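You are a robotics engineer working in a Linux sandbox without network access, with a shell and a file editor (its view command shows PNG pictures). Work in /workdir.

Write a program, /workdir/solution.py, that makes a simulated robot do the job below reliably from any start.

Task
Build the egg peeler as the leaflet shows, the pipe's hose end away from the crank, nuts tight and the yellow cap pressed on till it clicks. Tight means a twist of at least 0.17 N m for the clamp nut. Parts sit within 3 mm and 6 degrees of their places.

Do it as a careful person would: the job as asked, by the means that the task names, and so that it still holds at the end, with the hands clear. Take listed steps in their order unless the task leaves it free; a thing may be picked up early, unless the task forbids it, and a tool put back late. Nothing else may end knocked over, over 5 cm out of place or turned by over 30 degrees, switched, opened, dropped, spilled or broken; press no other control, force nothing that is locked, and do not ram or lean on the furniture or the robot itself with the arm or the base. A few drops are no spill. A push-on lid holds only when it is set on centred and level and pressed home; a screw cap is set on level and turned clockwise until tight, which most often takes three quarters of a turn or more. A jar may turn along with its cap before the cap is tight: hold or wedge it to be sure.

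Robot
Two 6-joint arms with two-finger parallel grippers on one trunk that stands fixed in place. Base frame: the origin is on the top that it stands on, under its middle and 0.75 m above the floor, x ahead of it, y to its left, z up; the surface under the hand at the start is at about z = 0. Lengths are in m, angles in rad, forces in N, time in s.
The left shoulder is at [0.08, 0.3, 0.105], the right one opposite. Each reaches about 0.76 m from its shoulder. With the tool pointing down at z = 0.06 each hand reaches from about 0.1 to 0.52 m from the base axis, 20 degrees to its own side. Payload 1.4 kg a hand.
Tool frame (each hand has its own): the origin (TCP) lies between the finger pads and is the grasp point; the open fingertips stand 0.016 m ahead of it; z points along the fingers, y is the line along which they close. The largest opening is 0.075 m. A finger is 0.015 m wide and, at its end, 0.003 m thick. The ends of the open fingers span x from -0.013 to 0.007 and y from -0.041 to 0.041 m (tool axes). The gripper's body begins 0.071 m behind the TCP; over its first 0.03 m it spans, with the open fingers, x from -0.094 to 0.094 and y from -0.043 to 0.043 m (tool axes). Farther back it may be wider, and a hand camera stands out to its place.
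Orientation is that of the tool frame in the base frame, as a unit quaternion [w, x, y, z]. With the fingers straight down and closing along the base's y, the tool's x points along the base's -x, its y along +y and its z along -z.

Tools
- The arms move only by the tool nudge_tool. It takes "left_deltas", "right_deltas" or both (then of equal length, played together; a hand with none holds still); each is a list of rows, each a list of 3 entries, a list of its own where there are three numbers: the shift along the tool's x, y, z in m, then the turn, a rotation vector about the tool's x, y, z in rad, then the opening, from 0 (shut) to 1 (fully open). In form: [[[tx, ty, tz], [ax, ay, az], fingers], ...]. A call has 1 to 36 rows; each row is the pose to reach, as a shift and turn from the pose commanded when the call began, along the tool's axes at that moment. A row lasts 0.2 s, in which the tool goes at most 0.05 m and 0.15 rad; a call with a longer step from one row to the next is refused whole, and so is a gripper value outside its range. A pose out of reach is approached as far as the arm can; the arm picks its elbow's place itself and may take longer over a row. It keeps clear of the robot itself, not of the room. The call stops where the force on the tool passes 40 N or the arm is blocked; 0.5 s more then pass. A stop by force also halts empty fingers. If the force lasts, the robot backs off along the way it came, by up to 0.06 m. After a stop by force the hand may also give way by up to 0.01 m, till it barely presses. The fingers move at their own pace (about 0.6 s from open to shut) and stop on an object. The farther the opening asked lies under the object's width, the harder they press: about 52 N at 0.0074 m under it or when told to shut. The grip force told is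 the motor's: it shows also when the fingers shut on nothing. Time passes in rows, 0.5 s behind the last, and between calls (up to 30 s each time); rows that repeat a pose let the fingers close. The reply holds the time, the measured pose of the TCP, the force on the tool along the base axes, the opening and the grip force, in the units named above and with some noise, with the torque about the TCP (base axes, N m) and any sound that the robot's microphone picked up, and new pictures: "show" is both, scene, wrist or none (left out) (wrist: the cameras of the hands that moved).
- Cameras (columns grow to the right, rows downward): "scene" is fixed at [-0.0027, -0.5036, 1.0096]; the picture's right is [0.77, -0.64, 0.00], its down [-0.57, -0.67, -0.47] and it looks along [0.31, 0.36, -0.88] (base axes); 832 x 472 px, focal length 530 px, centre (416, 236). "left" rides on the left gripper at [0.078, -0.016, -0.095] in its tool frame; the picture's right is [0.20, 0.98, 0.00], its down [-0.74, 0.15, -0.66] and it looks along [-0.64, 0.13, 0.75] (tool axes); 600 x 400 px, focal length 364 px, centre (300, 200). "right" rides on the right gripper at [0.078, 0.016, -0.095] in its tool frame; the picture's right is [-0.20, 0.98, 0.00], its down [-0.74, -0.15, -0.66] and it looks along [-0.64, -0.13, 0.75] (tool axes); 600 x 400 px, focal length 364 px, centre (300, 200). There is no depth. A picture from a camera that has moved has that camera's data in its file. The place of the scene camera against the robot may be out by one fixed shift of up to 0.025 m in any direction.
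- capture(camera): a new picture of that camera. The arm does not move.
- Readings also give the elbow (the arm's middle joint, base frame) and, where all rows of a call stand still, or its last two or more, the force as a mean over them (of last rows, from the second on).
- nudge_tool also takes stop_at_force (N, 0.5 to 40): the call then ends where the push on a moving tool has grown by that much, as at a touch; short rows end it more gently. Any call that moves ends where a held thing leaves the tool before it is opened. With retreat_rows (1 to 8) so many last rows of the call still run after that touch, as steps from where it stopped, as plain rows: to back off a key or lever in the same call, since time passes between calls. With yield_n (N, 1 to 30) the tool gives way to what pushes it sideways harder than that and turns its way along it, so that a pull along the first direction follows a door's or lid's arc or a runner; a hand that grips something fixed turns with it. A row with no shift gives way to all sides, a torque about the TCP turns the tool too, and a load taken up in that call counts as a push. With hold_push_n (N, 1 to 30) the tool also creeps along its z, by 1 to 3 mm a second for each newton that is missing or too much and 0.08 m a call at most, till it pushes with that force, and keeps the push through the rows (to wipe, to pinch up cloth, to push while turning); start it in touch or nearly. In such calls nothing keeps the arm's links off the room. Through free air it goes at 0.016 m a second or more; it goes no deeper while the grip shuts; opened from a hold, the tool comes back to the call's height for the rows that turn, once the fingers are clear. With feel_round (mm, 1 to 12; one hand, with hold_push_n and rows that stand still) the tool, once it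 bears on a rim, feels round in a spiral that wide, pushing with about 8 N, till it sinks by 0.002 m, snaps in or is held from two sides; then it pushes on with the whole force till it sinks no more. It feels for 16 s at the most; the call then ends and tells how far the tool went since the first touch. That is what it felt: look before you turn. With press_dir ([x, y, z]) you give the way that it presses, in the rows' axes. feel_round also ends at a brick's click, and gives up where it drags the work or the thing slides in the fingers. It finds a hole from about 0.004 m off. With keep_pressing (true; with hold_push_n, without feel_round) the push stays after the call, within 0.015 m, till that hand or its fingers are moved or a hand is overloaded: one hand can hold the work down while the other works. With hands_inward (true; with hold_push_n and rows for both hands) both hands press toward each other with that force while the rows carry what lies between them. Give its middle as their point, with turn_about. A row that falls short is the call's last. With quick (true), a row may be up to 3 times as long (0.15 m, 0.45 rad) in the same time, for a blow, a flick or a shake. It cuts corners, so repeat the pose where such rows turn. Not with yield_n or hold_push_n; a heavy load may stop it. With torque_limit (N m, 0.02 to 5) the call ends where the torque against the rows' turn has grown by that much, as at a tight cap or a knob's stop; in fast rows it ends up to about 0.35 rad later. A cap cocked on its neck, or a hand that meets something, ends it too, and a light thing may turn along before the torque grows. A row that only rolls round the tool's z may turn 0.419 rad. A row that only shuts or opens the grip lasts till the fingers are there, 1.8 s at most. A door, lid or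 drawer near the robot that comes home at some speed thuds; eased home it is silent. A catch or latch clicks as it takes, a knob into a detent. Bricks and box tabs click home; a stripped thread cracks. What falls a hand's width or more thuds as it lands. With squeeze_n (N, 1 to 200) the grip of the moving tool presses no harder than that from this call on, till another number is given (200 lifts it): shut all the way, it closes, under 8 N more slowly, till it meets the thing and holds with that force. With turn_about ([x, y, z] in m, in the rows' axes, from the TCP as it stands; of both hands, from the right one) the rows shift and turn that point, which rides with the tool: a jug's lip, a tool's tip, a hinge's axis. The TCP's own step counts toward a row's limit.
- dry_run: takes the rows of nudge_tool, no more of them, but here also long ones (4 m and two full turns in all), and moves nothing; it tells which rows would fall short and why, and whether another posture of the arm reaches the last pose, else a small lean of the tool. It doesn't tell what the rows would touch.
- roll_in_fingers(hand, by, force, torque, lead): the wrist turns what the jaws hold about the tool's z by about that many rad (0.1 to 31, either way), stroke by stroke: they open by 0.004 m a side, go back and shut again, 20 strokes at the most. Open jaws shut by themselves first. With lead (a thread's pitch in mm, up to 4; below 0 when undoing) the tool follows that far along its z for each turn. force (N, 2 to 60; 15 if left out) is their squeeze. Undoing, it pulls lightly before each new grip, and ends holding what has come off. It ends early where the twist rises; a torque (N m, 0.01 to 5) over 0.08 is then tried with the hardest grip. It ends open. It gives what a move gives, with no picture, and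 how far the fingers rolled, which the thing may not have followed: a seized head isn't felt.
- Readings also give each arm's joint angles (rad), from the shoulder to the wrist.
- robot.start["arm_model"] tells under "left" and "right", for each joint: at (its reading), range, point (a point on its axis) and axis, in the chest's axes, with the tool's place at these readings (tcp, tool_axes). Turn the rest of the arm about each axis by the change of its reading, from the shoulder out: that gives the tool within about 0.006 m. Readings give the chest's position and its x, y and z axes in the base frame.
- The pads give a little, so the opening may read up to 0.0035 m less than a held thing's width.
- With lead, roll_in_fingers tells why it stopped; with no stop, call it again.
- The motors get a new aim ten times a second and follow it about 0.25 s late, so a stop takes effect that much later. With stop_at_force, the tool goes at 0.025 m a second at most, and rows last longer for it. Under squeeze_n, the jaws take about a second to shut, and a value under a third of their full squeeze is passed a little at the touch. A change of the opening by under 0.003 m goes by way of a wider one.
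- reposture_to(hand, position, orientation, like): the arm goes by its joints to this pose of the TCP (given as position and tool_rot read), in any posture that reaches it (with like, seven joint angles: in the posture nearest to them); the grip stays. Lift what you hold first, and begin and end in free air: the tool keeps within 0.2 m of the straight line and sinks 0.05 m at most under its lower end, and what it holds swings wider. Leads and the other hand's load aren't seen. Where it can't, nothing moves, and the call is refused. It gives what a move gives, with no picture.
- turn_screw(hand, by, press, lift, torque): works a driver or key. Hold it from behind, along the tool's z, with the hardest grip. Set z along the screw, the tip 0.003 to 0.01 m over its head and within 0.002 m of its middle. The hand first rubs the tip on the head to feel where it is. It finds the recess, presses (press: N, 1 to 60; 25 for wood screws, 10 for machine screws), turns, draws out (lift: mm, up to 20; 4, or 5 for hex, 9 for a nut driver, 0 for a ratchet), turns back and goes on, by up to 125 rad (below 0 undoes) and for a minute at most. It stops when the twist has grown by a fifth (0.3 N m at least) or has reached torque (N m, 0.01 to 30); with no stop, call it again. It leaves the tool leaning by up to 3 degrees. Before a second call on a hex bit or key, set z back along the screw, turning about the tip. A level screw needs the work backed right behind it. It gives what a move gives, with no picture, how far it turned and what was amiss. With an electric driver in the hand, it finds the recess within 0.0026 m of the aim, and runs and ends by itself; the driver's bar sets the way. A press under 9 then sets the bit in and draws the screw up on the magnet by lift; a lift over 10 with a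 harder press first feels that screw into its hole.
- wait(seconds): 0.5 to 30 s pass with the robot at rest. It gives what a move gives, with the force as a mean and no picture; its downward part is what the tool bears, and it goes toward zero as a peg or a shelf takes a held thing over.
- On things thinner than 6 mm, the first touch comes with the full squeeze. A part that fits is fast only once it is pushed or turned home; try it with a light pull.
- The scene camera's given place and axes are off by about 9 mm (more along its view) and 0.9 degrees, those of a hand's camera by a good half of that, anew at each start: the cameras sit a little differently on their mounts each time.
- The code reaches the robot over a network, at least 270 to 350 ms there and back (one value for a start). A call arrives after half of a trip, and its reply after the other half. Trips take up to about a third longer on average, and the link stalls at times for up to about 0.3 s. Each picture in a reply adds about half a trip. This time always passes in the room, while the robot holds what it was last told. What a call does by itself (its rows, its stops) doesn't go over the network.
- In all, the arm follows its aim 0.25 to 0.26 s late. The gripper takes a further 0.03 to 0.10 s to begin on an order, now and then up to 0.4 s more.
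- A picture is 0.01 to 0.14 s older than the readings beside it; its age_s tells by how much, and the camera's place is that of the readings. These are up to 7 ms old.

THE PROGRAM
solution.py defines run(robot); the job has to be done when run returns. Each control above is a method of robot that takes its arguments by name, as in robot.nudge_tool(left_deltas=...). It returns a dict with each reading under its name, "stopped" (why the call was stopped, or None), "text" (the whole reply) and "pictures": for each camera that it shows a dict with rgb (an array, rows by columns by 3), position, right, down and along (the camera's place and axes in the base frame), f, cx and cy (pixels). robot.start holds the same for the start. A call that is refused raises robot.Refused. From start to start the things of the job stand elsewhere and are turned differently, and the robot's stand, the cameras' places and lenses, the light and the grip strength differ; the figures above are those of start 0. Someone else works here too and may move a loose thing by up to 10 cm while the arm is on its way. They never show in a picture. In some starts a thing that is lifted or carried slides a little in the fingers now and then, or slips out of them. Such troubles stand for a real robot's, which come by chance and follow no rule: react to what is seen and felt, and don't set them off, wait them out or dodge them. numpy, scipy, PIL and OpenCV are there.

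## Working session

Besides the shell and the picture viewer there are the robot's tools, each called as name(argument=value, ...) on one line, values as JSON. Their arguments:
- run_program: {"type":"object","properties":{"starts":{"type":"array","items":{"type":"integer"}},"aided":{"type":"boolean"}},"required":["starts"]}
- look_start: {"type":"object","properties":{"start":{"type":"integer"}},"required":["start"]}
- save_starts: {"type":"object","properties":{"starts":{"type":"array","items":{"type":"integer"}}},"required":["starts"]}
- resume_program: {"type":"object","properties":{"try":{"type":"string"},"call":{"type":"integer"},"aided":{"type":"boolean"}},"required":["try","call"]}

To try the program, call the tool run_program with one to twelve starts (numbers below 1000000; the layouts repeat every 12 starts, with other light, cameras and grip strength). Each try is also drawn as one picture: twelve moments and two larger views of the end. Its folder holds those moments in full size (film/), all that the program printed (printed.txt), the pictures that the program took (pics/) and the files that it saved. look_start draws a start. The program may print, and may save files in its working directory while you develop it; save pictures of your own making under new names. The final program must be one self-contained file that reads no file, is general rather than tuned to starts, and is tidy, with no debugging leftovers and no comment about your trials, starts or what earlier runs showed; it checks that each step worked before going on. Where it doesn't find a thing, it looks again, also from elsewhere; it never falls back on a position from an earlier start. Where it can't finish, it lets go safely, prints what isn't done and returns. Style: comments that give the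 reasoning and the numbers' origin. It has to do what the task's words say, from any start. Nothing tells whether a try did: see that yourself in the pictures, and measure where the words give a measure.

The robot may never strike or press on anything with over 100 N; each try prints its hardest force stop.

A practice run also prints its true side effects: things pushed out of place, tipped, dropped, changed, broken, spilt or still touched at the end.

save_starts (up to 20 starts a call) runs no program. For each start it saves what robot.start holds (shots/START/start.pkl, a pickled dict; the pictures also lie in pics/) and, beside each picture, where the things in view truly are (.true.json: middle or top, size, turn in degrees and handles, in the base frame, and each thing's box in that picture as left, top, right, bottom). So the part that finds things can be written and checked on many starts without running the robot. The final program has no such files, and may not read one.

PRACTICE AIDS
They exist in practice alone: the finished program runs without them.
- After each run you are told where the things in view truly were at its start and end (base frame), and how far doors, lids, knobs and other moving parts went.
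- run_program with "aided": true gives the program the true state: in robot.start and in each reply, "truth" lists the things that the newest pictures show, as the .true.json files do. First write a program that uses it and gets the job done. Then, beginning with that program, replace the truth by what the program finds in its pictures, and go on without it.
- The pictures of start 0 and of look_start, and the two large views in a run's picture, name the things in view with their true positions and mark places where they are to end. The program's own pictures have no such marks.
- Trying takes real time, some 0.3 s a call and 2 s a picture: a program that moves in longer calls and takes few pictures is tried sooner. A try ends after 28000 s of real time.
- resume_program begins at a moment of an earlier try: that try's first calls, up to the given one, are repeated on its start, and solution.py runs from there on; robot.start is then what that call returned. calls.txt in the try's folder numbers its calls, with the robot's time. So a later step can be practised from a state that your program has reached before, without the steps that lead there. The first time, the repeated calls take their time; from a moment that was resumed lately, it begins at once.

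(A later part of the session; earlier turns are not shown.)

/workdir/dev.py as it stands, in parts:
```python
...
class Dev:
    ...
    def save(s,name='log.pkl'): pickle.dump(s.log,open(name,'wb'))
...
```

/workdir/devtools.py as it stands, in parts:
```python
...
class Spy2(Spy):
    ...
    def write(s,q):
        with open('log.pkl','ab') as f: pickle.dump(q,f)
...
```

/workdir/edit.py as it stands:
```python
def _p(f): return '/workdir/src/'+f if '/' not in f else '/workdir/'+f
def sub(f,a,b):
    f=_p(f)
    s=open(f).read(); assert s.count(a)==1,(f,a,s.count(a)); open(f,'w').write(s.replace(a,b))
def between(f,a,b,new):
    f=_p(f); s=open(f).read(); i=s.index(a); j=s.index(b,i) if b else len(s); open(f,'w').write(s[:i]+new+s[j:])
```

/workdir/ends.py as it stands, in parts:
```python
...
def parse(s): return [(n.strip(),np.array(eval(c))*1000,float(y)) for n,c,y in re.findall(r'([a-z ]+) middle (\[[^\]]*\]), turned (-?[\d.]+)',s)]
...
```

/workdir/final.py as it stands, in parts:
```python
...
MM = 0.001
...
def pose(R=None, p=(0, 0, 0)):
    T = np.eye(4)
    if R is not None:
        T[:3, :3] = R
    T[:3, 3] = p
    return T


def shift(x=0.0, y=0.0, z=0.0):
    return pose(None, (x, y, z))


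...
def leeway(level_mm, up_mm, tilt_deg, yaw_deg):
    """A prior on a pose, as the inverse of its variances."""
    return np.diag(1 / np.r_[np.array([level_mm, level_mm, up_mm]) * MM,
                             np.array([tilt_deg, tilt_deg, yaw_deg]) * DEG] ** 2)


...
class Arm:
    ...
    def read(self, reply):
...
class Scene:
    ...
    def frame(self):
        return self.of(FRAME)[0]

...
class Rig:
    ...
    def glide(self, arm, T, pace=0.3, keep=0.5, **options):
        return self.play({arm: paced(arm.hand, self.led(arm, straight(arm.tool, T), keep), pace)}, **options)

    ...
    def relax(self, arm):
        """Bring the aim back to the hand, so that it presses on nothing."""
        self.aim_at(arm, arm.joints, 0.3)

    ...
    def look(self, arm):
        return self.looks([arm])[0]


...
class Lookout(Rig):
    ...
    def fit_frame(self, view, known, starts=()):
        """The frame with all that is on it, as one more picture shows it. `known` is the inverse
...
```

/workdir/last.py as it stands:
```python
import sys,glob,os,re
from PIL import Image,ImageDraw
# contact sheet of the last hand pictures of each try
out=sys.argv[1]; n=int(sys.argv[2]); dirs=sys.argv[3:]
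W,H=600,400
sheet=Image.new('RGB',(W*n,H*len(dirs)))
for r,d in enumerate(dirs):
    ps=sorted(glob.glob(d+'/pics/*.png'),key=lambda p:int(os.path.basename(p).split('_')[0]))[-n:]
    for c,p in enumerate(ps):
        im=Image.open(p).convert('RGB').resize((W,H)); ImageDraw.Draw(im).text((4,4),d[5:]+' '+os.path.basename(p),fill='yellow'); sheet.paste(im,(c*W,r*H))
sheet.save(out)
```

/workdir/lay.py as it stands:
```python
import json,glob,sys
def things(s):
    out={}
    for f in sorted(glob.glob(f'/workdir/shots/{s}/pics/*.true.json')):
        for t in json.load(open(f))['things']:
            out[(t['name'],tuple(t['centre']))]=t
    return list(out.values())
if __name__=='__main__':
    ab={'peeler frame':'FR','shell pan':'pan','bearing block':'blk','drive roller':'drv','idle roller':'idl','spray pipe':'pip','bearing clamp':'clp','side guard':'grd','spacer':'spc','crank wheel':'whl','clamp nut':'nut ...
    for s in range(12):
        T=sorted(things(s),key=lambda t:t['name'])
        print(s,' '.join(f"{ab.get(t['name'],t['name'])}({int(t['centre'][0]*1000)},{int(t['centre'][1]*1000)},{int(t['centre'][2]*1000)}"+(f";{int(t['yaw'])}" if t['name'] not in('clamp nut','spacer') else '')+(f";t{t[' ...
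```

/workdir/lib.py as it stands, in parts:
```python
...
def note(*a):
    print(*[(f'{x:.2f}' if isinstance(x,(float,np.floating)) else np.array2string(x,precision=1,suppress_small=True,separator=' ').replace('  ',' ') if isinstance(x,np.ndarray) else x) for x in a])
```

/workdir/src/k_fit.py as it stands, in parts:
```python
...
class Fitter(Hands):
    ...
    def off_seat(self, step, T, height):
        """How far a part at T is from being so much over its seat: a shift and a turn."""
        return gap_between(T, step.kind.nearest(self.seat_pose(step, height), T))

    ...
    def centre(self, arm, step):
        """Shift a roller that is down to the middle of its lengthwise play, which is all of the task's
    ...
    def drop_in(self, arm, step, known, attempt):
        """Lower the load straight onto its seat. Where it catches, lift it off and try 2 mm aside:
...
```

```bash
cd /workdir; python - <<'E'
from edit import *
between('k_fit.py','    def centre(self, arm, step):','    def drop_in(','''    def centre(self, arm, step):
        """Shift a roller that is down toward the middle of its lengthwise play, which is all of the
        task's 3 mm. The aim goes on by small steps till it has taken up the joints' friction and
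        play, as pictures tell within a millimetre."""
        self.relax(arm)
        with contextlib.suppress(Missing):  # with too little of the frame in sight, it is left as it is
            for _ in range(7):
                self.fit_frame(self.look(arm), leeway(1.5, 0.5, 0.1, 0.15))
                axis = self.scene.frame.pose[:3, 0]
                along = self.off_seat(step, arm.tool @ arm.hold, 0)[:3] @ axis
                note("   centre", along / MM, self.off_seat(step, arm.tool @ arm.hold, step.release) * U, arm.force)
                if abs(along) < 1.3 * MM:
                    break
                self.glide(arm, shift(*-1.2 * MM * np.sign(along) * axis) @ arm.tool, keep=1)

''')
E
python build.py; cp final.py solution.py; diff final_036.py final.py; python -c "
import ast;ast.parse(open('/workdir/solution.py').read())"; sed -n 1,40p solution.py
```

```text
UNUSED local outline eye
UNUSED local hides eye
UNDEFINED set()
2792 lines
2481a2482,2495
>     def centre(self, arm, step):
>         """Shift a roller that is down toward the middle of its lengthwise play, which is all of the
>         task's 3 mm. The aim goes on by small steps till it has taken up the joints' friction and
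>         play, as pictures tell within a millimetre."""
>         self.relax(arm)
>         with contextlib.suppress(Missing):  # with too little of the frame in sight, it is left as it is
>             for _ in range(7):
>                 self.fit_frame(self.look(arm), leeway(1.5, 0.5, 0.1, 0.15))
>                 axis = self.scene.frame.pose[:3, 0]
>                 along = self.off_seat(step, arm.tool @ arm.hold, 0)[:3] @ axis
>                 if abs(along) < 1.3 * MM:
>                     break
>                 self.glide(arm, shift(*-1.2 * MM * np.sign(along) * axis) @ arm.tool, keep=1)
> 
2489a2504,2505
>                 if step.kind in (DRIVE, IDLER):
>                     self.centre(arm, step)
"""Builds the egg peeler with two arms and their hand cameras.

1. Survey. The frame is found by fitting its outline to pictures. Seen from many postures, it
   also calibrates both arms, whose readings are some degrees off. Then the trays, the leaflet
   and the loose parts are searched for.
2. The leaflet's stages, in its order. Each part is looked at again just before it is taken, with
   a grasp that suits both where it lies and where it goes; if none does, it is put down on the
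   way and taken anew. Over its seat, the part and the frame are measured in one picture, which
   leaves little of the arm's errors. Once let go, it is checked on its seat.
3. Nuts are turned stroke by stroke till their twist stops the hand; the cap is pressed till it clicks.

A step that fails raises Trouble. The hands are then emptied, what is lost is searched for, and the
step is tried again in another way.

Poses are 4 x 4 matrices in the robot's base frame; lengths are in m unless marked as mm.
"""
import contextlib
import copy
import itertools
from collections import namedtuple

import cv2
import numpy as np
from numpy.lib.stride_tricks import sliding_window_view
from scipy.linalg import block_diag
from scipy.optimize import linear_sum_assignment
from scipy.spatial import ConvexHull
from scipy.spatial.transform import Rotation

MM = 0.001
DEG = np.pi / 180
EX, EY, EZ = np.eye(3)
HANDS = ("left", "right")


# ---------------------------------------------------------------- poses

def unit(v):
    return v / np.linalg.norm(v, axis=-1, keepdims=True)
```

run_program(starts=[96,97,98,99])

```text
start 96: the program ran to its end; ended at 2616 s after 1055 calls; force stops 0; side effects: none; picture: runs/039_start96/film.png
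truly, at the start (base frame, m): peeler frame middle [0.383, 0.065, 0.053], turned 176.0 degrees; shell pan middle [0.114, 0.478, 0.014], turned -31.0 degrees; bearing block middle [0.278, 0.402, 0.021], turned 6.0 degrees; bearing block middle [0.245, 0.201, 0.018], turned -122.0 degrees; drive roller middle [0.351, 0.334, 0.026], turned -95.0 degrees; idle roller middle [0.407, 0.339, 0.026], turned -95.0 degrees; spray pipe middle [0.463, 0.328, 0.028], turned -95.0 degrees; bearing clamp middle [0.36, -0.087, 0.032], turned -174.0 degrees; side guard middle [0.435, -0.22, 0.031], turned -90.0 degrees; bearing clamp middle [0.351, -0.44, 0.032], turned 102.0 degrees; side guard middle [0.49, -0.22, 0.031], turned -90.0 degrees; spacer middle [0.176, -0.447, 0.013], turned -59.0 degrees; crank wheel middle [0.583, -0.442, 0.02], turned 58.0 degrees; clamp nut middle [0.176, -0.402, 0.007], turned 164.0 degrees; clamp nut middle [0.396, -0.341, 0.015], turned 111.0 degrees; spindle cap middle [0.402, -0.184, 0.016], turned 34.0 degrees
truly, at the end (base frame, m): peeler frame middle [0.383, 0.065, 0.053], turned 176.0 degrees; shell pan middle [0.422, 0.064, 0.03], turned -4.0 degrees; bearing block middle [0.338, 0.067, 0.063], turned 176.0 degrees; bearing block middle [0.508, 0.058, 0.063], turned 176.0 degrees; drive roller middle [0.41, 0.076, 0.063], turned 177.0 degrees; idle roller middle [0.417, 0.05, 0.063], turned 177.0 degrees; spray pipe middle [0.439, 0.062, 0.132], turned 176.0 degrees; bearing clamp middle [0.508, 0.056, 0.108], turned 176.0 degrees; side guard middle [0.426, 0.097, 0.081], turned 176.0 degrees; bearing clamp middle [0.338, 0.069, 0.108], turned 176.0 degrees; side guard middle [0.42, 0.028, 0.081], turned 176.0 degrees; spacer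 middle [0.271, 0.085, 0.061], turned 148.0 degrees; crank wheel middle [0.271, 0.085, 0.094], turned 177.0 degrees; clamp nut middle [0.335, 0.021, 0.093], turned 41.0 degrees; clamp nut middle [0.505, 0.01, 0.093], turned 29.0 degrees; clamp nut middle [0.511, 0.104, 0.093], turned 59.0 degrees

start 97: the program ran to its end; ended at 2913 s after 1018 calls; force stops 0; side effects: none; picture: runs/039_start97/film.png
truly, at the start (base frame, m): peeler frame middle [0.33, -0.005, 0.053], turned -90.0 degrees; shell pan middle [0.162, 0.427, 0.018], turned 47.0 degrees; bearing block middle [0.171, 0.212, 0.018], turned -123.0 degrees; bearing block middle [0.449, 0.077, 0.013], turned 178.0 degrees; drive roller middle [0.353, 0.309, 0.026], turned -88.0 degrees; idle roller middle [0.408, 0.322, 0.026], turned -88.0 degrees; spray pipe middle [0.465, 0.318, 0.028], turned -88.0 degrees; bearing clamp middle [0.352, -0.307, 0.04], turned 117.0 degrees; side guard middle [0.435, -0.27, 0.031], turned -90.0 degrees; bearing clamp middle [0.09, -0.423, 0.032], turned 176.0 degrees; side guard middle [0.49, -0.27, 0.031], turned -90.0 degrees; spacer middle [0.25, -0.245, 0.021], turned 12.0 degrees; crank wheel middle [0.413, -0.432, 0.028], turned 55.0 degrees; clamp nut middle [0.442, -0.083, 0.007], turned 15.0 degrees; clamp nut middle [0.09, 0.031, 0.007], turned 93.0 degrees; clamp nut middle [0.15, -0.233, 0.007], turned -126.0 degrees
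truly, at the end (base frame, m): peeler frame middle [0.329, -0.005, 0.053], turned -90.0 degrees; shell pan middle [0.328, 0.035, 0.03], turned -90.0 degrees; bearing block middle [0.329, 0.12, 0.063], turned -90.0 degrees; bearing block middle [0.329, -0.05, 0.063], turned -90.0 degrees; drive roller middle [0.315, 0.021, 0.063], turned -90.0 degrees; idle roller middle [0.341, 0.032, 0.063], turned -90.0 degrees; spray pipe middle [0.329, 0.051, 0.132], turned -90.0 degrees; bearing clamp middle [0.33, -0.05, 0.108], turned 89.0 degrees; side guard middle [0.294, 0.035, 0.081], turned 90.0 degrees; bearing clamp middle [0.329, 0.119, 0.108], turned 90.0 degrees; side guard middle [0.364, 0.035, 0.081], turned -90.0 degrees; crank wheel middle [0.316, -0.118, 0.094], turned -90.0 degrees; clamp nut middle [0.282, 0.12, 0.093], turned -126.0 degrees; clamp nut middle [0.282, -0.05, 0.093], turned 155.0 degrees; clamp nut middle [0.376, -0.05, 0.093], turned 149.0 degrees; clamp nut middle [0.376, 0.12, 0.093], turned -166.0 degrees

start 98: the program ran to its end; ended at 2254 s after 821 calls; force stops 0; side effects: none; picture: runs/039_start98/film.png
truly, at the start (base frame, m): peeler frame middle [0.331, 0.107, 0.053], turned -100.0 degrees; shell pan middle [0.27, 0.375, 0.022], turned 39.0 degrees; bearing block middle [0.368, 0.578, 0.013], turned 95.0 degrees; bearing block middle [0.131, 0.153, 0.013], turned 131.0 degrees; drive roller middle [0.369, 0.408, 0.026], turned -90.0 degrees; idle roller middle [0.424, 0.418, 0.026], turned -90.0 degrees; spray pipe middle [0.569, 0.449, 0.009], turned 103.0 degrees; bearing clamp middle [0.315, -0.399, 0.032], turned -61.0 degrees; side guard middle [0.435, -0.17, 0.031], turned -90.0 degrees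; bearing clamp middle [0.146, -0.013, 0.032], turned 169.0 degrees; side guard middle [0.49, -0.17, 0.031], turned -90.0 degrees; spacer middle [0.34, -0.103, 0.021], turned -84.0 degrees; crank wheel middle [0.501, -0.381, 0.024], turned 43.0 degrees; clamp nut middle [0.383, -0.149, 0.015], turned 29.0 degrees; clamp nut middle [0.21, -0.161, 0.011], turned 3.0 degrees; clamp nut middle [0.295, -0.206, 0.015], turned 171.0 degrees
truly, at the end (base frame, m): peeler frame middle [0.329, 0.107, 0.053], turned -100.0 degrees; shell pan middle [0.336, 0.148, 0.03], turned -100.0 degrees; bearing block middle [0.32, 0.063, 0.063], turned 80.0 degrees; bearing block middle [0.35, 0.231, 0.063], turned -100.0 degrees; drive roller middle [0.32, 0.136, 0.063], turned -100.0 degrees; idle roller middle [0.347, 0.143, 0.063], turned -100.0 degrees; spray pipe middle [0.338, 0.159, 0.132], turned -99.0 degrees; bearing clamp middle [0.321, 0.062, 0.108], turned 80.0 degrees; side guard middle [0.37, 0.14, 0.081], turned -100.0 degrees; bearing clamp middle [0.35, 0.231, 0.108], turned -100.0 degrees; side guard middle [0.302, 0.152, 0.081], turned -100.0 degrees; crank wheel middle [0.297, -0.002, 0.094], turned -100.0 degrees; clamp nut middle [0.304, 0.238, 0.093], turned 50.0 degrees; clamp nut middle [0.397, 0.222, 0.093], turned 71.0 degrees; clamp nut middle [0.368, 0.055, 0.093], turned -178.0 degrees; clamp nut middle [0.275, 0.071, 0.093], turned -50.0 degrees

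start 99: the program ran to its end; ended at 2817 s after 1129 calls; force stops 0; side effects: none; picture: runs/039_start99/film.png
truly, at the start (base frame, m): peeler frame middle [0.452, -0.1, 0.053], turned 94.0 degrees; shell pan middle [0.263, 0.173, 0.022], turned -17.0 degrees; bearing block middle [0.256, 0.049, 0.018], turned 167.0 degrees; bearing block middle [0.111, -0.133, 0.013], turned 66.0 degrees; drive roller middle [0.369, 0.208, 0.026], turned -90.0 degrees; idle roller middle [0.424, 0.219, 0.026], turned -90.0 degrees; spray pipe middle [0.481, 0.213, 0.028], turned -90.0 degrees; bearing clamp middle [0.277, -0.105, 0.032], turned 140.0 degrees; side guard middle [0.435, -0.37, 0.031], turned -90.0 degrees; bearing clamp middle [0.114, -0.465, 0.032], turned 66.0 degrees; side guard middle [0.49, -0.37, 0.031], turned -90.0 degrees; spacer middle [0.192, -0.421, 0.01], turned 78.0 degrees; crank wheel middle [0.321, -0.398, 0.028], turned -83.0 degrees; clamp nut middle [0.378, -0.606, 0.007], turned -161.0 degrees; clamp nut middle [0.343, -0.563, 0.011], turned 177.0 degrees; clamp nut middle [0.257, -0.584, 0.007], turned 70.0 degrees
truly, at the end (base frame, m): peeler frame middle [0.451, -0.1, 0.053], turned 94.0 degrees; bearing block middle [0.459, -0.225, 0.063], turned 94.0 degrees; drive roller middle [0.466, -0.125, 0.063], turned 94.0 degrees; spray pipe middle [0.455, -0.154, 0.132], turned 94.0 degrees; bearing clamp middle [0.46, -0.225, 0.108], turned 94.0 degrees; side guard middle [0.489, -0.137, 0.081], turned -86.0 degrees; clamp nut middle [0.507, -0.222, 0.093], turned -129.0 degrees; peeler fittings board middle [0.381, -0.42, 0.015], turned -90.0 degrees; folded yellow t-shirt middle [0.242, -0.83, 0.031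], turned -89.0 degrees; folded yellow t-shirt middle [0.245, -0.826, 0.01], turned -91.0 degrees
```

```bash
cd /workdir; cat > e039.txt <<'E'
96: peeler frame middle [0.383, 0.065, 0.053], turned 176.0 degrees; shell pan middle [0.422, 0.064, 0.03], turned -4.0 degrees; bearing block middle [0.338, 0.067, 0.063], turned 176.0 degrees; bearing block middle [0.508, 0.058, 0.063], turned 176.0 degrees; drive roller middle [0.41, 0.076, 0.063], turned 177.0 degrees; idle roller middle [0.417, 0.05, 0.063], turned 177.0 degrees; spray pipe middle [0.439, 0.062, 0.132], turned 176.0 degrees; bearing clamp middle [0.508, 0.056, 0.108], turned 176.0 degrees; side guard middle [0.426, 0.097, 0.081], turned 176.0 degrees; bearing clamp middle [0.338, 0.069, 0.108], turned 176.0 degrees; side guard middle [0.42, 0.028, 0.081], turned 176.0 degrees; spacer middle [0.271, 0.085, 0.061], turned 148.0 degrees; crank wheel middle [0.271, 0.085, 0.094], turned 177.0 degrees; clamp nut middle [0.335, 0.021, 0.093], turned 41.0 degrees; clamp nut middle [0.505, 0.01, 0.093], turned 29.0 degrees; clamp nut middle [0.511, 0.104, 0.093], turned 59.0 degrees
97: peeler frame middle [0.329, -0.005, 0.053], turned -90.0 degrees; shell pan middle [0.328, 0.035, 0.03], turned -90.0 degrees; bearing block middle [0.329, 0.12, 0.063], turned -90.0 degrees; bearing block middle [0.329, -0.05, 0.063], turned -90.0 degrees; drive roller middle [0.315, 0.021, 0.063], turned -90.0 degrees; idle roller middle [0.341, 0.032, 0.063], turned -90.0 degrees; spray pipe middle [0.329, 0.051, 0.132], turned -90.0 degrees; bearing clamp middle [0.33, -0.05, 0.108], turned 89.0 degrees; side guard middle [0.294, 0.035, 0.081], turned 90.0 degrees; bearing clamp middle [0.329, 0.119, 0.108], turned 90.0 degrees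; side guard middle [0.364, 0.035, 0.081], turned -90.0 degrees; crank wheel middle [0.316, -0.118, 0.094], turned -90.0 degrees; clamp nut middle [0.282, 0.12, 0.093], turned -126.0 degrees; clamp nut middle [0.282, -0.05, 0.093], turned 155.0 degrees; clamp nut middle [0.376, -0.05, 0.093], turned 149.0 degrees; clamp nut middle [0.376, 0.12, 0.093], turned -166.0 degrees
98: peeler frame middle [0.329, 0.107, 0.053], turned -100.0 degrees; shell pan middle [0.336, 0.148, 0.03], turned -100.0 degrees; bearing block middle [0.32, 0.063, 0.063], turned 80.0 degrees; bearing block middle [0.35, 0.231, 0.063], turned -100.0 degrees; drive roller middle [0.32, 0.136, 0.063], turned -100.0 degrees; idle roller middle [0.347, 0.143, 0.063], turned -100.0 degrees; spray pipe middle [0.338, 0.159, 0.132], turned -99.0 degrees; bearing clamp middle [0.321, 0.062, 0.108], turned 80.0 degrees; side guard middle [0.37, 0.14, 0.081], turned -100.0 degrees; bearing clamp middle [0.35, 0.231, 0.108], turned -100.0 degrees; side guard middle [0.302, 0.152, 0.081], turned -100.0 degrees; crank wheel middle [0.297, -0.002, 0.094], turned -100.0 degrees; clamp nut middle [0.304, 0.238, 0.093], turned 50.0 degrees; clamp nut middle [0.397, 0.222, 0.093], turned 71.0 degrees; clamp nut middle [0.368, 0.055, 0.093], turned -178.0 degrees; clamp nut middle [0.275, 0.071, 0.093], turned -50.0 degrees
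99: peeler frame middle [0.451, -0.1, 0.053], turned 94.0 degrees; bearing block middle [0.459, -0.225, 0.063], turned 94.0 degrees; drive roller middle [0.466, -0.125, 0.063], turned 94.0 degrees; spray pipe middle [0.455, -0.154, 0.132], turned 94.0 degrees; bearing clamp middle [0.46, -0.225, 0.108], turned 94.0 degrees; side guard middle [0.489, -0.137, 0.081], turned -86.0 degrees; clamp nut middle [0.507, -0.222, 0.093], turned -129.0 degrees
E
python ends.py e039.txt; for s in 96 97 98 99; do echo "-- $s: $(cat runs/039_start$s/printed.txt | wc -c) bytes printed"; done; python last.py /tmp/l.png 2 runs/039_start96 runs/039_start97 runs/039_start98 runs/039_start99
```

```text
96 n 15 worst 1.9 pan(1.1,-1.5,0.0;-0d) idle(1.7,-0.2,0.5;1d) pipe(-0.9,-0.6,0.0;-0d) | unlisted ['spindle cap', 'clamp nut']
97 n 15 worst 1.2 pipe(-1.0,0.0,0.0;0d) | unlisted ['spacer', 'spindle cap']
98 n 15 worst 2.5 pan(-1.5,-0.2,0.0;-0d) block(-0.0,-1.5,0.0;-0d) drive(-0.9,-0.9,0.5;-0d) idle(-2.0,-1.5,0.5;-0d) pipe(2.4,-0.1,0.0;1d) | unlisted ['spacer', 'spindle cap']
99 n 6 worst 0.9 pipe(0.9,-0.2,0.0;0d) | unlisted ['shell pan', 'bearing block', 'idle roller', 'bearing clamp', 'side guard', 'spacer', 'crank wheel', 'spindle cap', 'clamp nut']
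-- 96: 0 bytes printed
-- 97: 0 bytes printed
-- 98: 0 bytes printed
-- 99: 0 bytes printed
```

View /tmp/l.png

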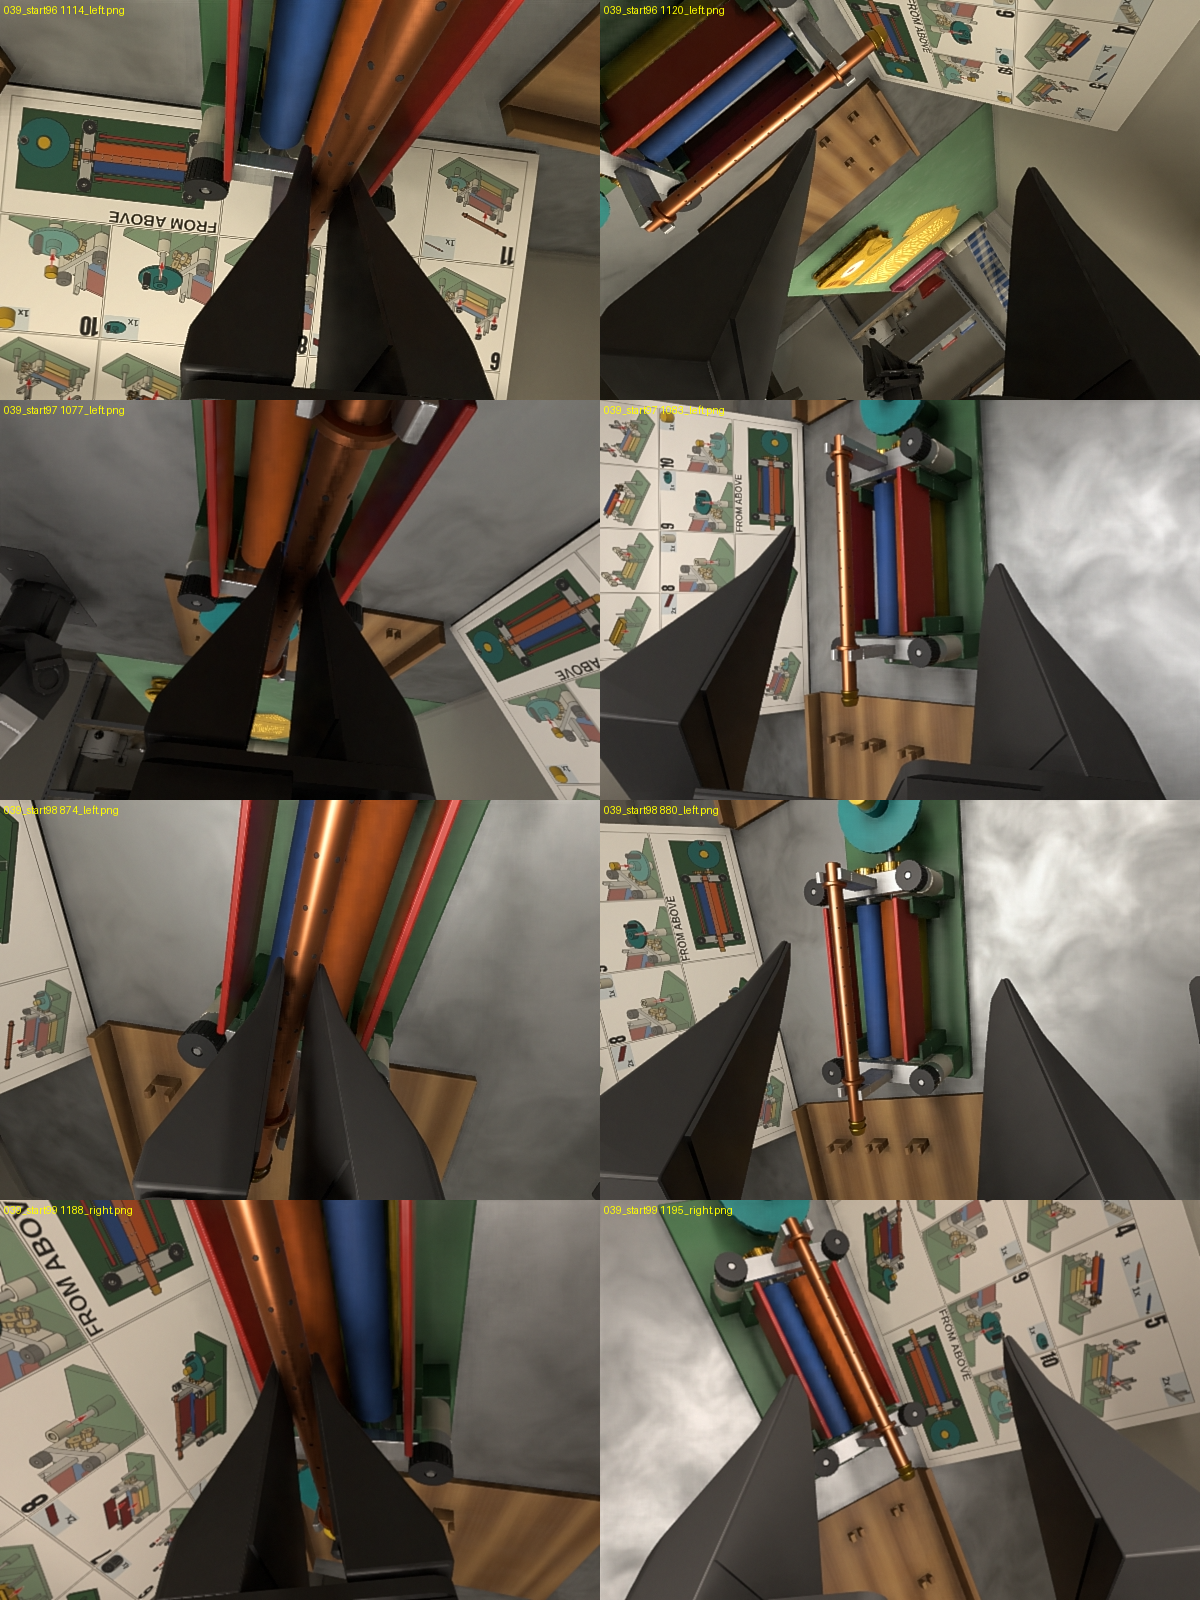

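View /workdir/runs/039_start99/film.png

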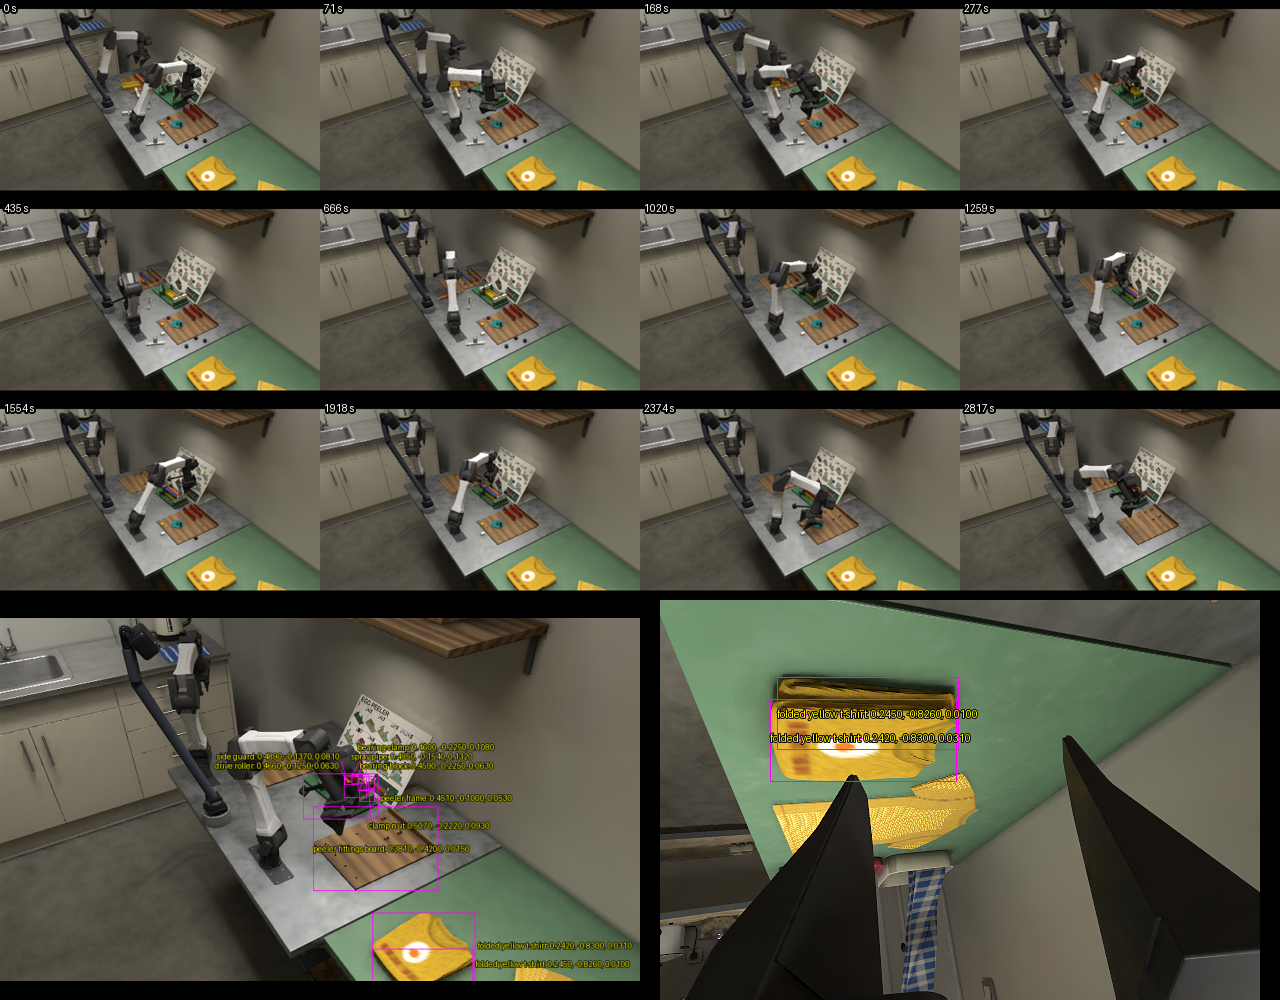

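```bash
cd /workdir; cat > caps.py <<'E'
import sys,glob,os,cv2,numpy as np
from PIL import Image,ImageDraw
# for each try: the last picture with the cap in the fingers, and the later picture that shows most of wheel and cap
out=sys.argv[1]; dirs=sys.argv[2:]; W,H=600,400
sheet=Image.new('RGB',(W*2,H*len(dirs)))
def masks(p):
    hsv=cv2.cvtColor(cv2.imread(p),cv2.COLOR_BGR2HSV); h,s,v=[hsv[...,i].astype(int) for i in range(3)]
    return (h>18)&(h<34)&(s>150)&(v>45),(h>80)&(h<100)&(s>90)&(v>35)
for r,d in enumerate(dirs):
    ps=sorted(glob.glob(d+'/pics/*.png'),key=lambda p:int(os.path.basename(p).split('_')[0]))[-45:]
    M=[masks(p) for p in ps]
    held=[i for i,(y,t) in enumerate(M) if y[150:235,255:345].mean()>0.12 and t[60:300,170:430].mean()>0.12]
    k=held[-1]
    later=max(range(k+1,len(ps)),key=lambda i:(M[i][0]&(cv2.dilate(M[i][1].astype(np.uint8),np.ones((21,21)))>0)).sum()*min(M[i][1].sum(),3000))
    for c,i in enumerate((k,later)):
        im=Image.open(ps[i]).convert('RGB').resize((W,H)); ImageDraw.Draw(im).text((4,4),d[5:]+' '+os.path.basename(ps[i]),fill='yellow'); sheet.paste(im,(c*W,r*H))
sheet.save(out)
E
python caps.py /tmp/l.png runs/039_start96 runs/039_start97 runs/039_start98 runs/039_start99; cat mock.py
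```

```text
from devtools import *
import lay
class Mock:
    class Refused(Exception): pass
    def __init__(s,n):
        s.start=pickle.load(open(f'/workdir/shots/{n}/start.pkl','rb')); s.cmd={}; s.gap={}; s.t=0; s.n=0; s.strokes=0; s.presses=0; s.fail=set()
        for h in HANDS: s.cmd[h]=Arm(h,s.start).reading; s.gap[h]=0.075
    def reposture_to(s,hand,position,orientation,like):
        s.cmd[hand]=pose(Rotation.from_quat(np.roll(orientation,-1)).as_matrix(),position); return s.nudge_tool()
    def dry_run(s,**k): return {'text':'ok'}
    def nudge_tool(s,show='none',**k):
        r={'stopped':None,'pictures':{}}; s.n+=1; s.t+=0.85
        for h in HANDS:
            rows=k.get(h+'_deltas')
            if rows:
                assert len(rows)<=36; s.t+=0.2*len(rows)
                P=np.array([np.eye(4)]+[pose(rot(a),p) for p,a,o in rows]); m=3 if k.get('quick') else 1
                if (strides(P)*0.94).max()>m: raise s.Refused(f'step {strides(P).max():.2f} row {strides(P).argmax()} of {len(rows)}')
                s.cmd[h]=s.cmd[h]@P[-1]; o=rows[-1][2]*0.075
                if o>0: s.gap[h]=o; s.__dict__['o'+h]=o
                else:
                    f=sys._getframe(4); s.gap[h]=f.f_locals['carry'].width-0.001 if f.f_code.co_name=='pick' else s.gap[h] if s.gap[h]<s.__dict__.get('o'+h,0) else max(s.__dict__.get('o'+h,0)-0.0095,0)
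                if 'torque_limit' in k:
                    s.strokes+=1
                    if s.strokes>=3: r['stopped']='torque'; s.cmd[h]=s.cmd[h]@inv(P[-1])
                    if s.strokes==4: s.strokes=0
                if any(f.name=='press_home' for f in traceback.extract_stack()): r['heard']='snap'
                if show!='none': r['pictures'][h]={'rgb':np.full((400,600,3),128,np.uint8),'f':364,'cx':300,'cy':200}; C=s.cmd[h]@camera_mount(h); r['pictures'][h].update(right=C[:3,0],down=C[:3,1],along=C[:3,2])
            x,y,z,w=Rotation.from_matrix(s.cmd[h][:3,:3]).as_quat()
            r.update({h+'_tool_rot':[w,x,y,z],h+'_position':s.cmd[h][:3,3].copy(),h+'_finger_gap':s.gap[h],h+'_contact_force':[0,0,0],h+'_wrist_torque':[0,0,0],h+'_joint angles':[0]*7})
        return r
def fakefit(view,shape,T,prior,blurs=0,hiders=(),expected=None): return Match(T,0.7,view.edges_of(shape,T,hiders,300)[1],np.eye(6)*1e6)
def scene_of(J,s):
    f=f'/workdir/runs/009_start{s}/things.pkl'; sc=J.scene
    TR=truths(pickle.load(open(f'/workdir/runs/009_start{s}/log.pkl','rb')))+lay.things(s); TR=list({(t['name'],*np.round(t['centre'],2)):t for t in TR}.values())
    get=lambda n:[t for t in TR if t['name']==n]
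    fr=get('peeler frame')[0]; sc.things.append(Thing(FRAME,shift(*fr['centre'][:2])@turn(EZ,fr['yaw']*DEG)))
    g=min(get('side guard'),key=lambda t:t['centre'][0])['centre']; sc.things.append(Thing(LEAFLET,shift(g[0]+0.12,g[1]+0.27))); d=get('drive roller')[0]
    t=Thing(TRAY,shift(g[0]-0.055,g[1]-0.05)); t.shape=FITTED_TRAYS['right']; sc.things.append(t)
    Td=shift(*d['centre'])@turn(EZ,d['yaw']*DEG)@shift(x=-0.014); t=Thing(TRAY,laid_flat(Td@turn(EZ,np.pi/2)@shift(0.011,-0.012))); t.shape=FITTED_TRAYS['left']; sc.things.append(t)
    for k in PARTS:
        for t in get(k.name):
            c={'bearing clamp':(0,0,12),'crank wheel':(0,0,10)}.get(k.name,(OFF.get(k.name,0),0,0))
            R=turn(EZ,t['yaw']*DEG)@turn(EY,np.pi/2*(t['tilt']>70 and k in (NUT,SPACER,CAP)))
            th=Thing(k,shift(*t['centre'])@R@shift(*-np.array(c)*MM),1)
            if sc.missing([k]) and not any(th.overlaps(o) for o in sc.of(k)): sc.things.append(th)
    for name in os.environ.get('FLIP','').split(','):
        for th in (sc.of(KINDS[name]) if name else []): th.pose=th.pose@turn(EX,np.pi)
    lack=[k.name for k in sc.missing(PARTS)]
    for k in sc.missing(PARTS):
        while sc.missing([k]): sc.things.append(Thing(k,J.stops(k,J.relief(),k.rests[0])[2],1))
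    return lack
if __name__=='__main__':
  lib.fit=fakefit; lib.slid=lambda v,s,T,*a:T; lib.rate=lambda v,k,T,h,b,p:fakefit(v,k.shape,T,p,b,h); lib.Lookout.seek=lambda s,k,p:None
  def _push(s,arm,T,force,place=None):
    if not np.isfinite(arm.lead(arm.joints_for(T),force,np.zeros(3))).all(): print('NANPUSH')
    return s.aim_at(arm,arm.joints_for(T),0.18)
  lib.Rig.push=_push; lib.Arm.orders=lambda s,a:a
  for s in map(int,sys.argv[2:]):
    R=Mock(s); J=Job(R); t0=time.time(); print('==',s,'lack',scene_of(J,s)); out=[]
    def nt(*a):
        if sys.argv[1]=='v' and not a[0].startswith(' ') or sys.argv[1]=='vv': note(*a)
        if a[0]=='PICK': out.append(f"{a[1].split()[-1][:3]}{a[2][0].upper()}{a[3]:.0f}"+('>' if a[-1] is not False else ''))
        if a[0]=='TURN': out.append(f"t{a[1][0]}{a[2]}")
        if a[0]=='TROUBLE':
            out.append(f"!{a[1]}"[:60])
            if sys.argv[1]!='q': short_trace(a[1]); globals()['TB']=a[1].__traceback__; raise KeyboardInterrupt
    lib.note=nt
    for steps in STAGES[:int(os.environ.get('UPTO',99))]:
        try: J.build(steps)
        except Trouble as e: out.append('FAIL')
        except KeyboardInterrupt:
            while TB.tb_next: TB=TB.tb_next
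            v=TB.tb_frame.f_locals
            if 'near' in v: k=(v['near']-v['allowed']).min(1).argmax(); note(v['arm'].hand,v['start'],v['goal'],v['near'][k]/MM,len(v['near']),v['tools'][k,[0,-1],:3,3]/MM)
            break
    J.stand_clear() if sys.argv[1]=='q' else 0; print(' '.join(k for k,_ in itertools.groupby(out)),'| t',int(R.t),'calls',R.n,'cpu',int(time.time()-t0),flush=True)Traceback (most recent call last):
  File "/workdir/caps.py", line 13, in <module>
    k=held[-1]
      ~~~~^^^^
IndexError: list index out of range
```

View /tmp/l.png

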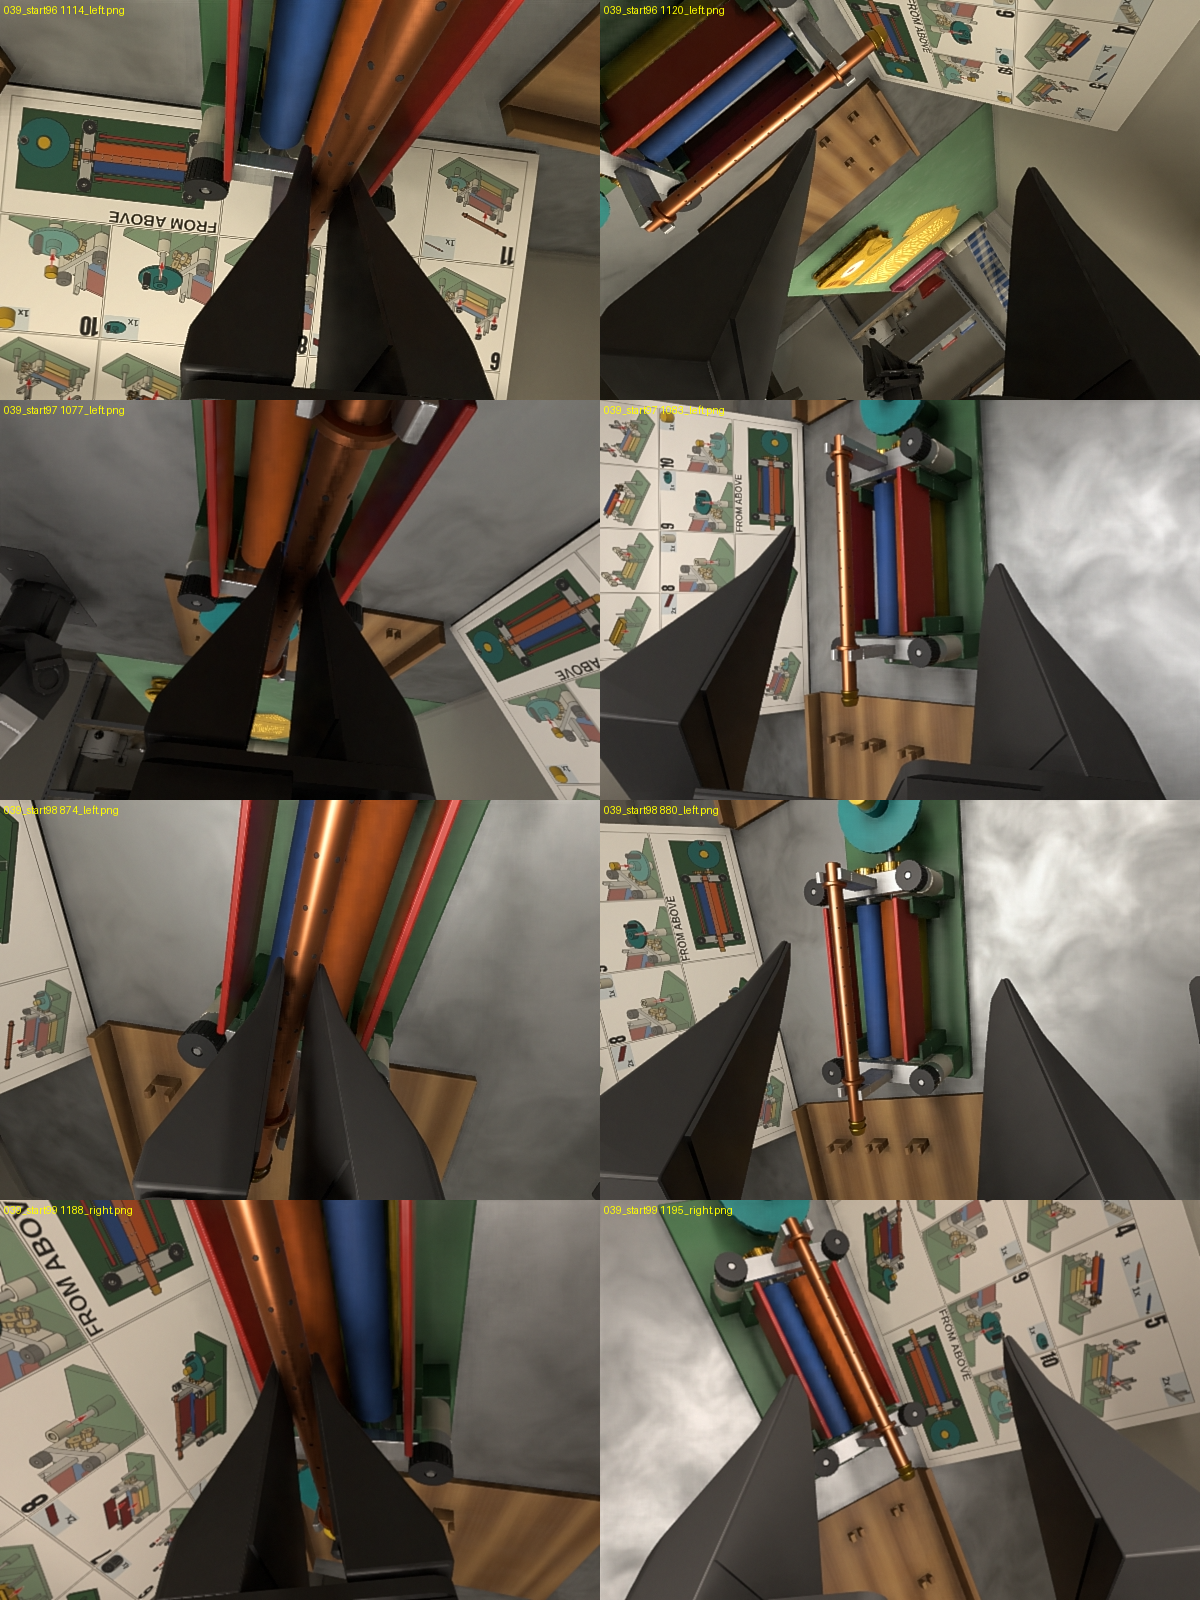

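```bash
cd /workdir; python - <<'E'
s=open('caps.py').read()
s=s.replace("    held=[i for i,(y,t) in enumerate(M) if y[150:235,255:345].mean()>0.12 and t[60:300,170:430].mean()>0.12]\n    k=held[-1]\n",
"    sc=np.array([min(y[150:235,255:345].mean(),0.2)*min(t[40:300,170:430].mean(),0.1) for y,t in M[:-1]]); k=np.nonzero(sc>0.6*sc.max())[0][-1]\n")
s=s.replace("(h>80)&(h<100)&(s>90)&(v>35)","(h>75)&(h<102)&(s>55)&(v>30)")
open('caps.py','w').write(s)
E
python caps.py /tmp/c.png runs/039_start96 runs/039_start97 runs/039_start98 runs/039_start99
```

```text
(no output)
```

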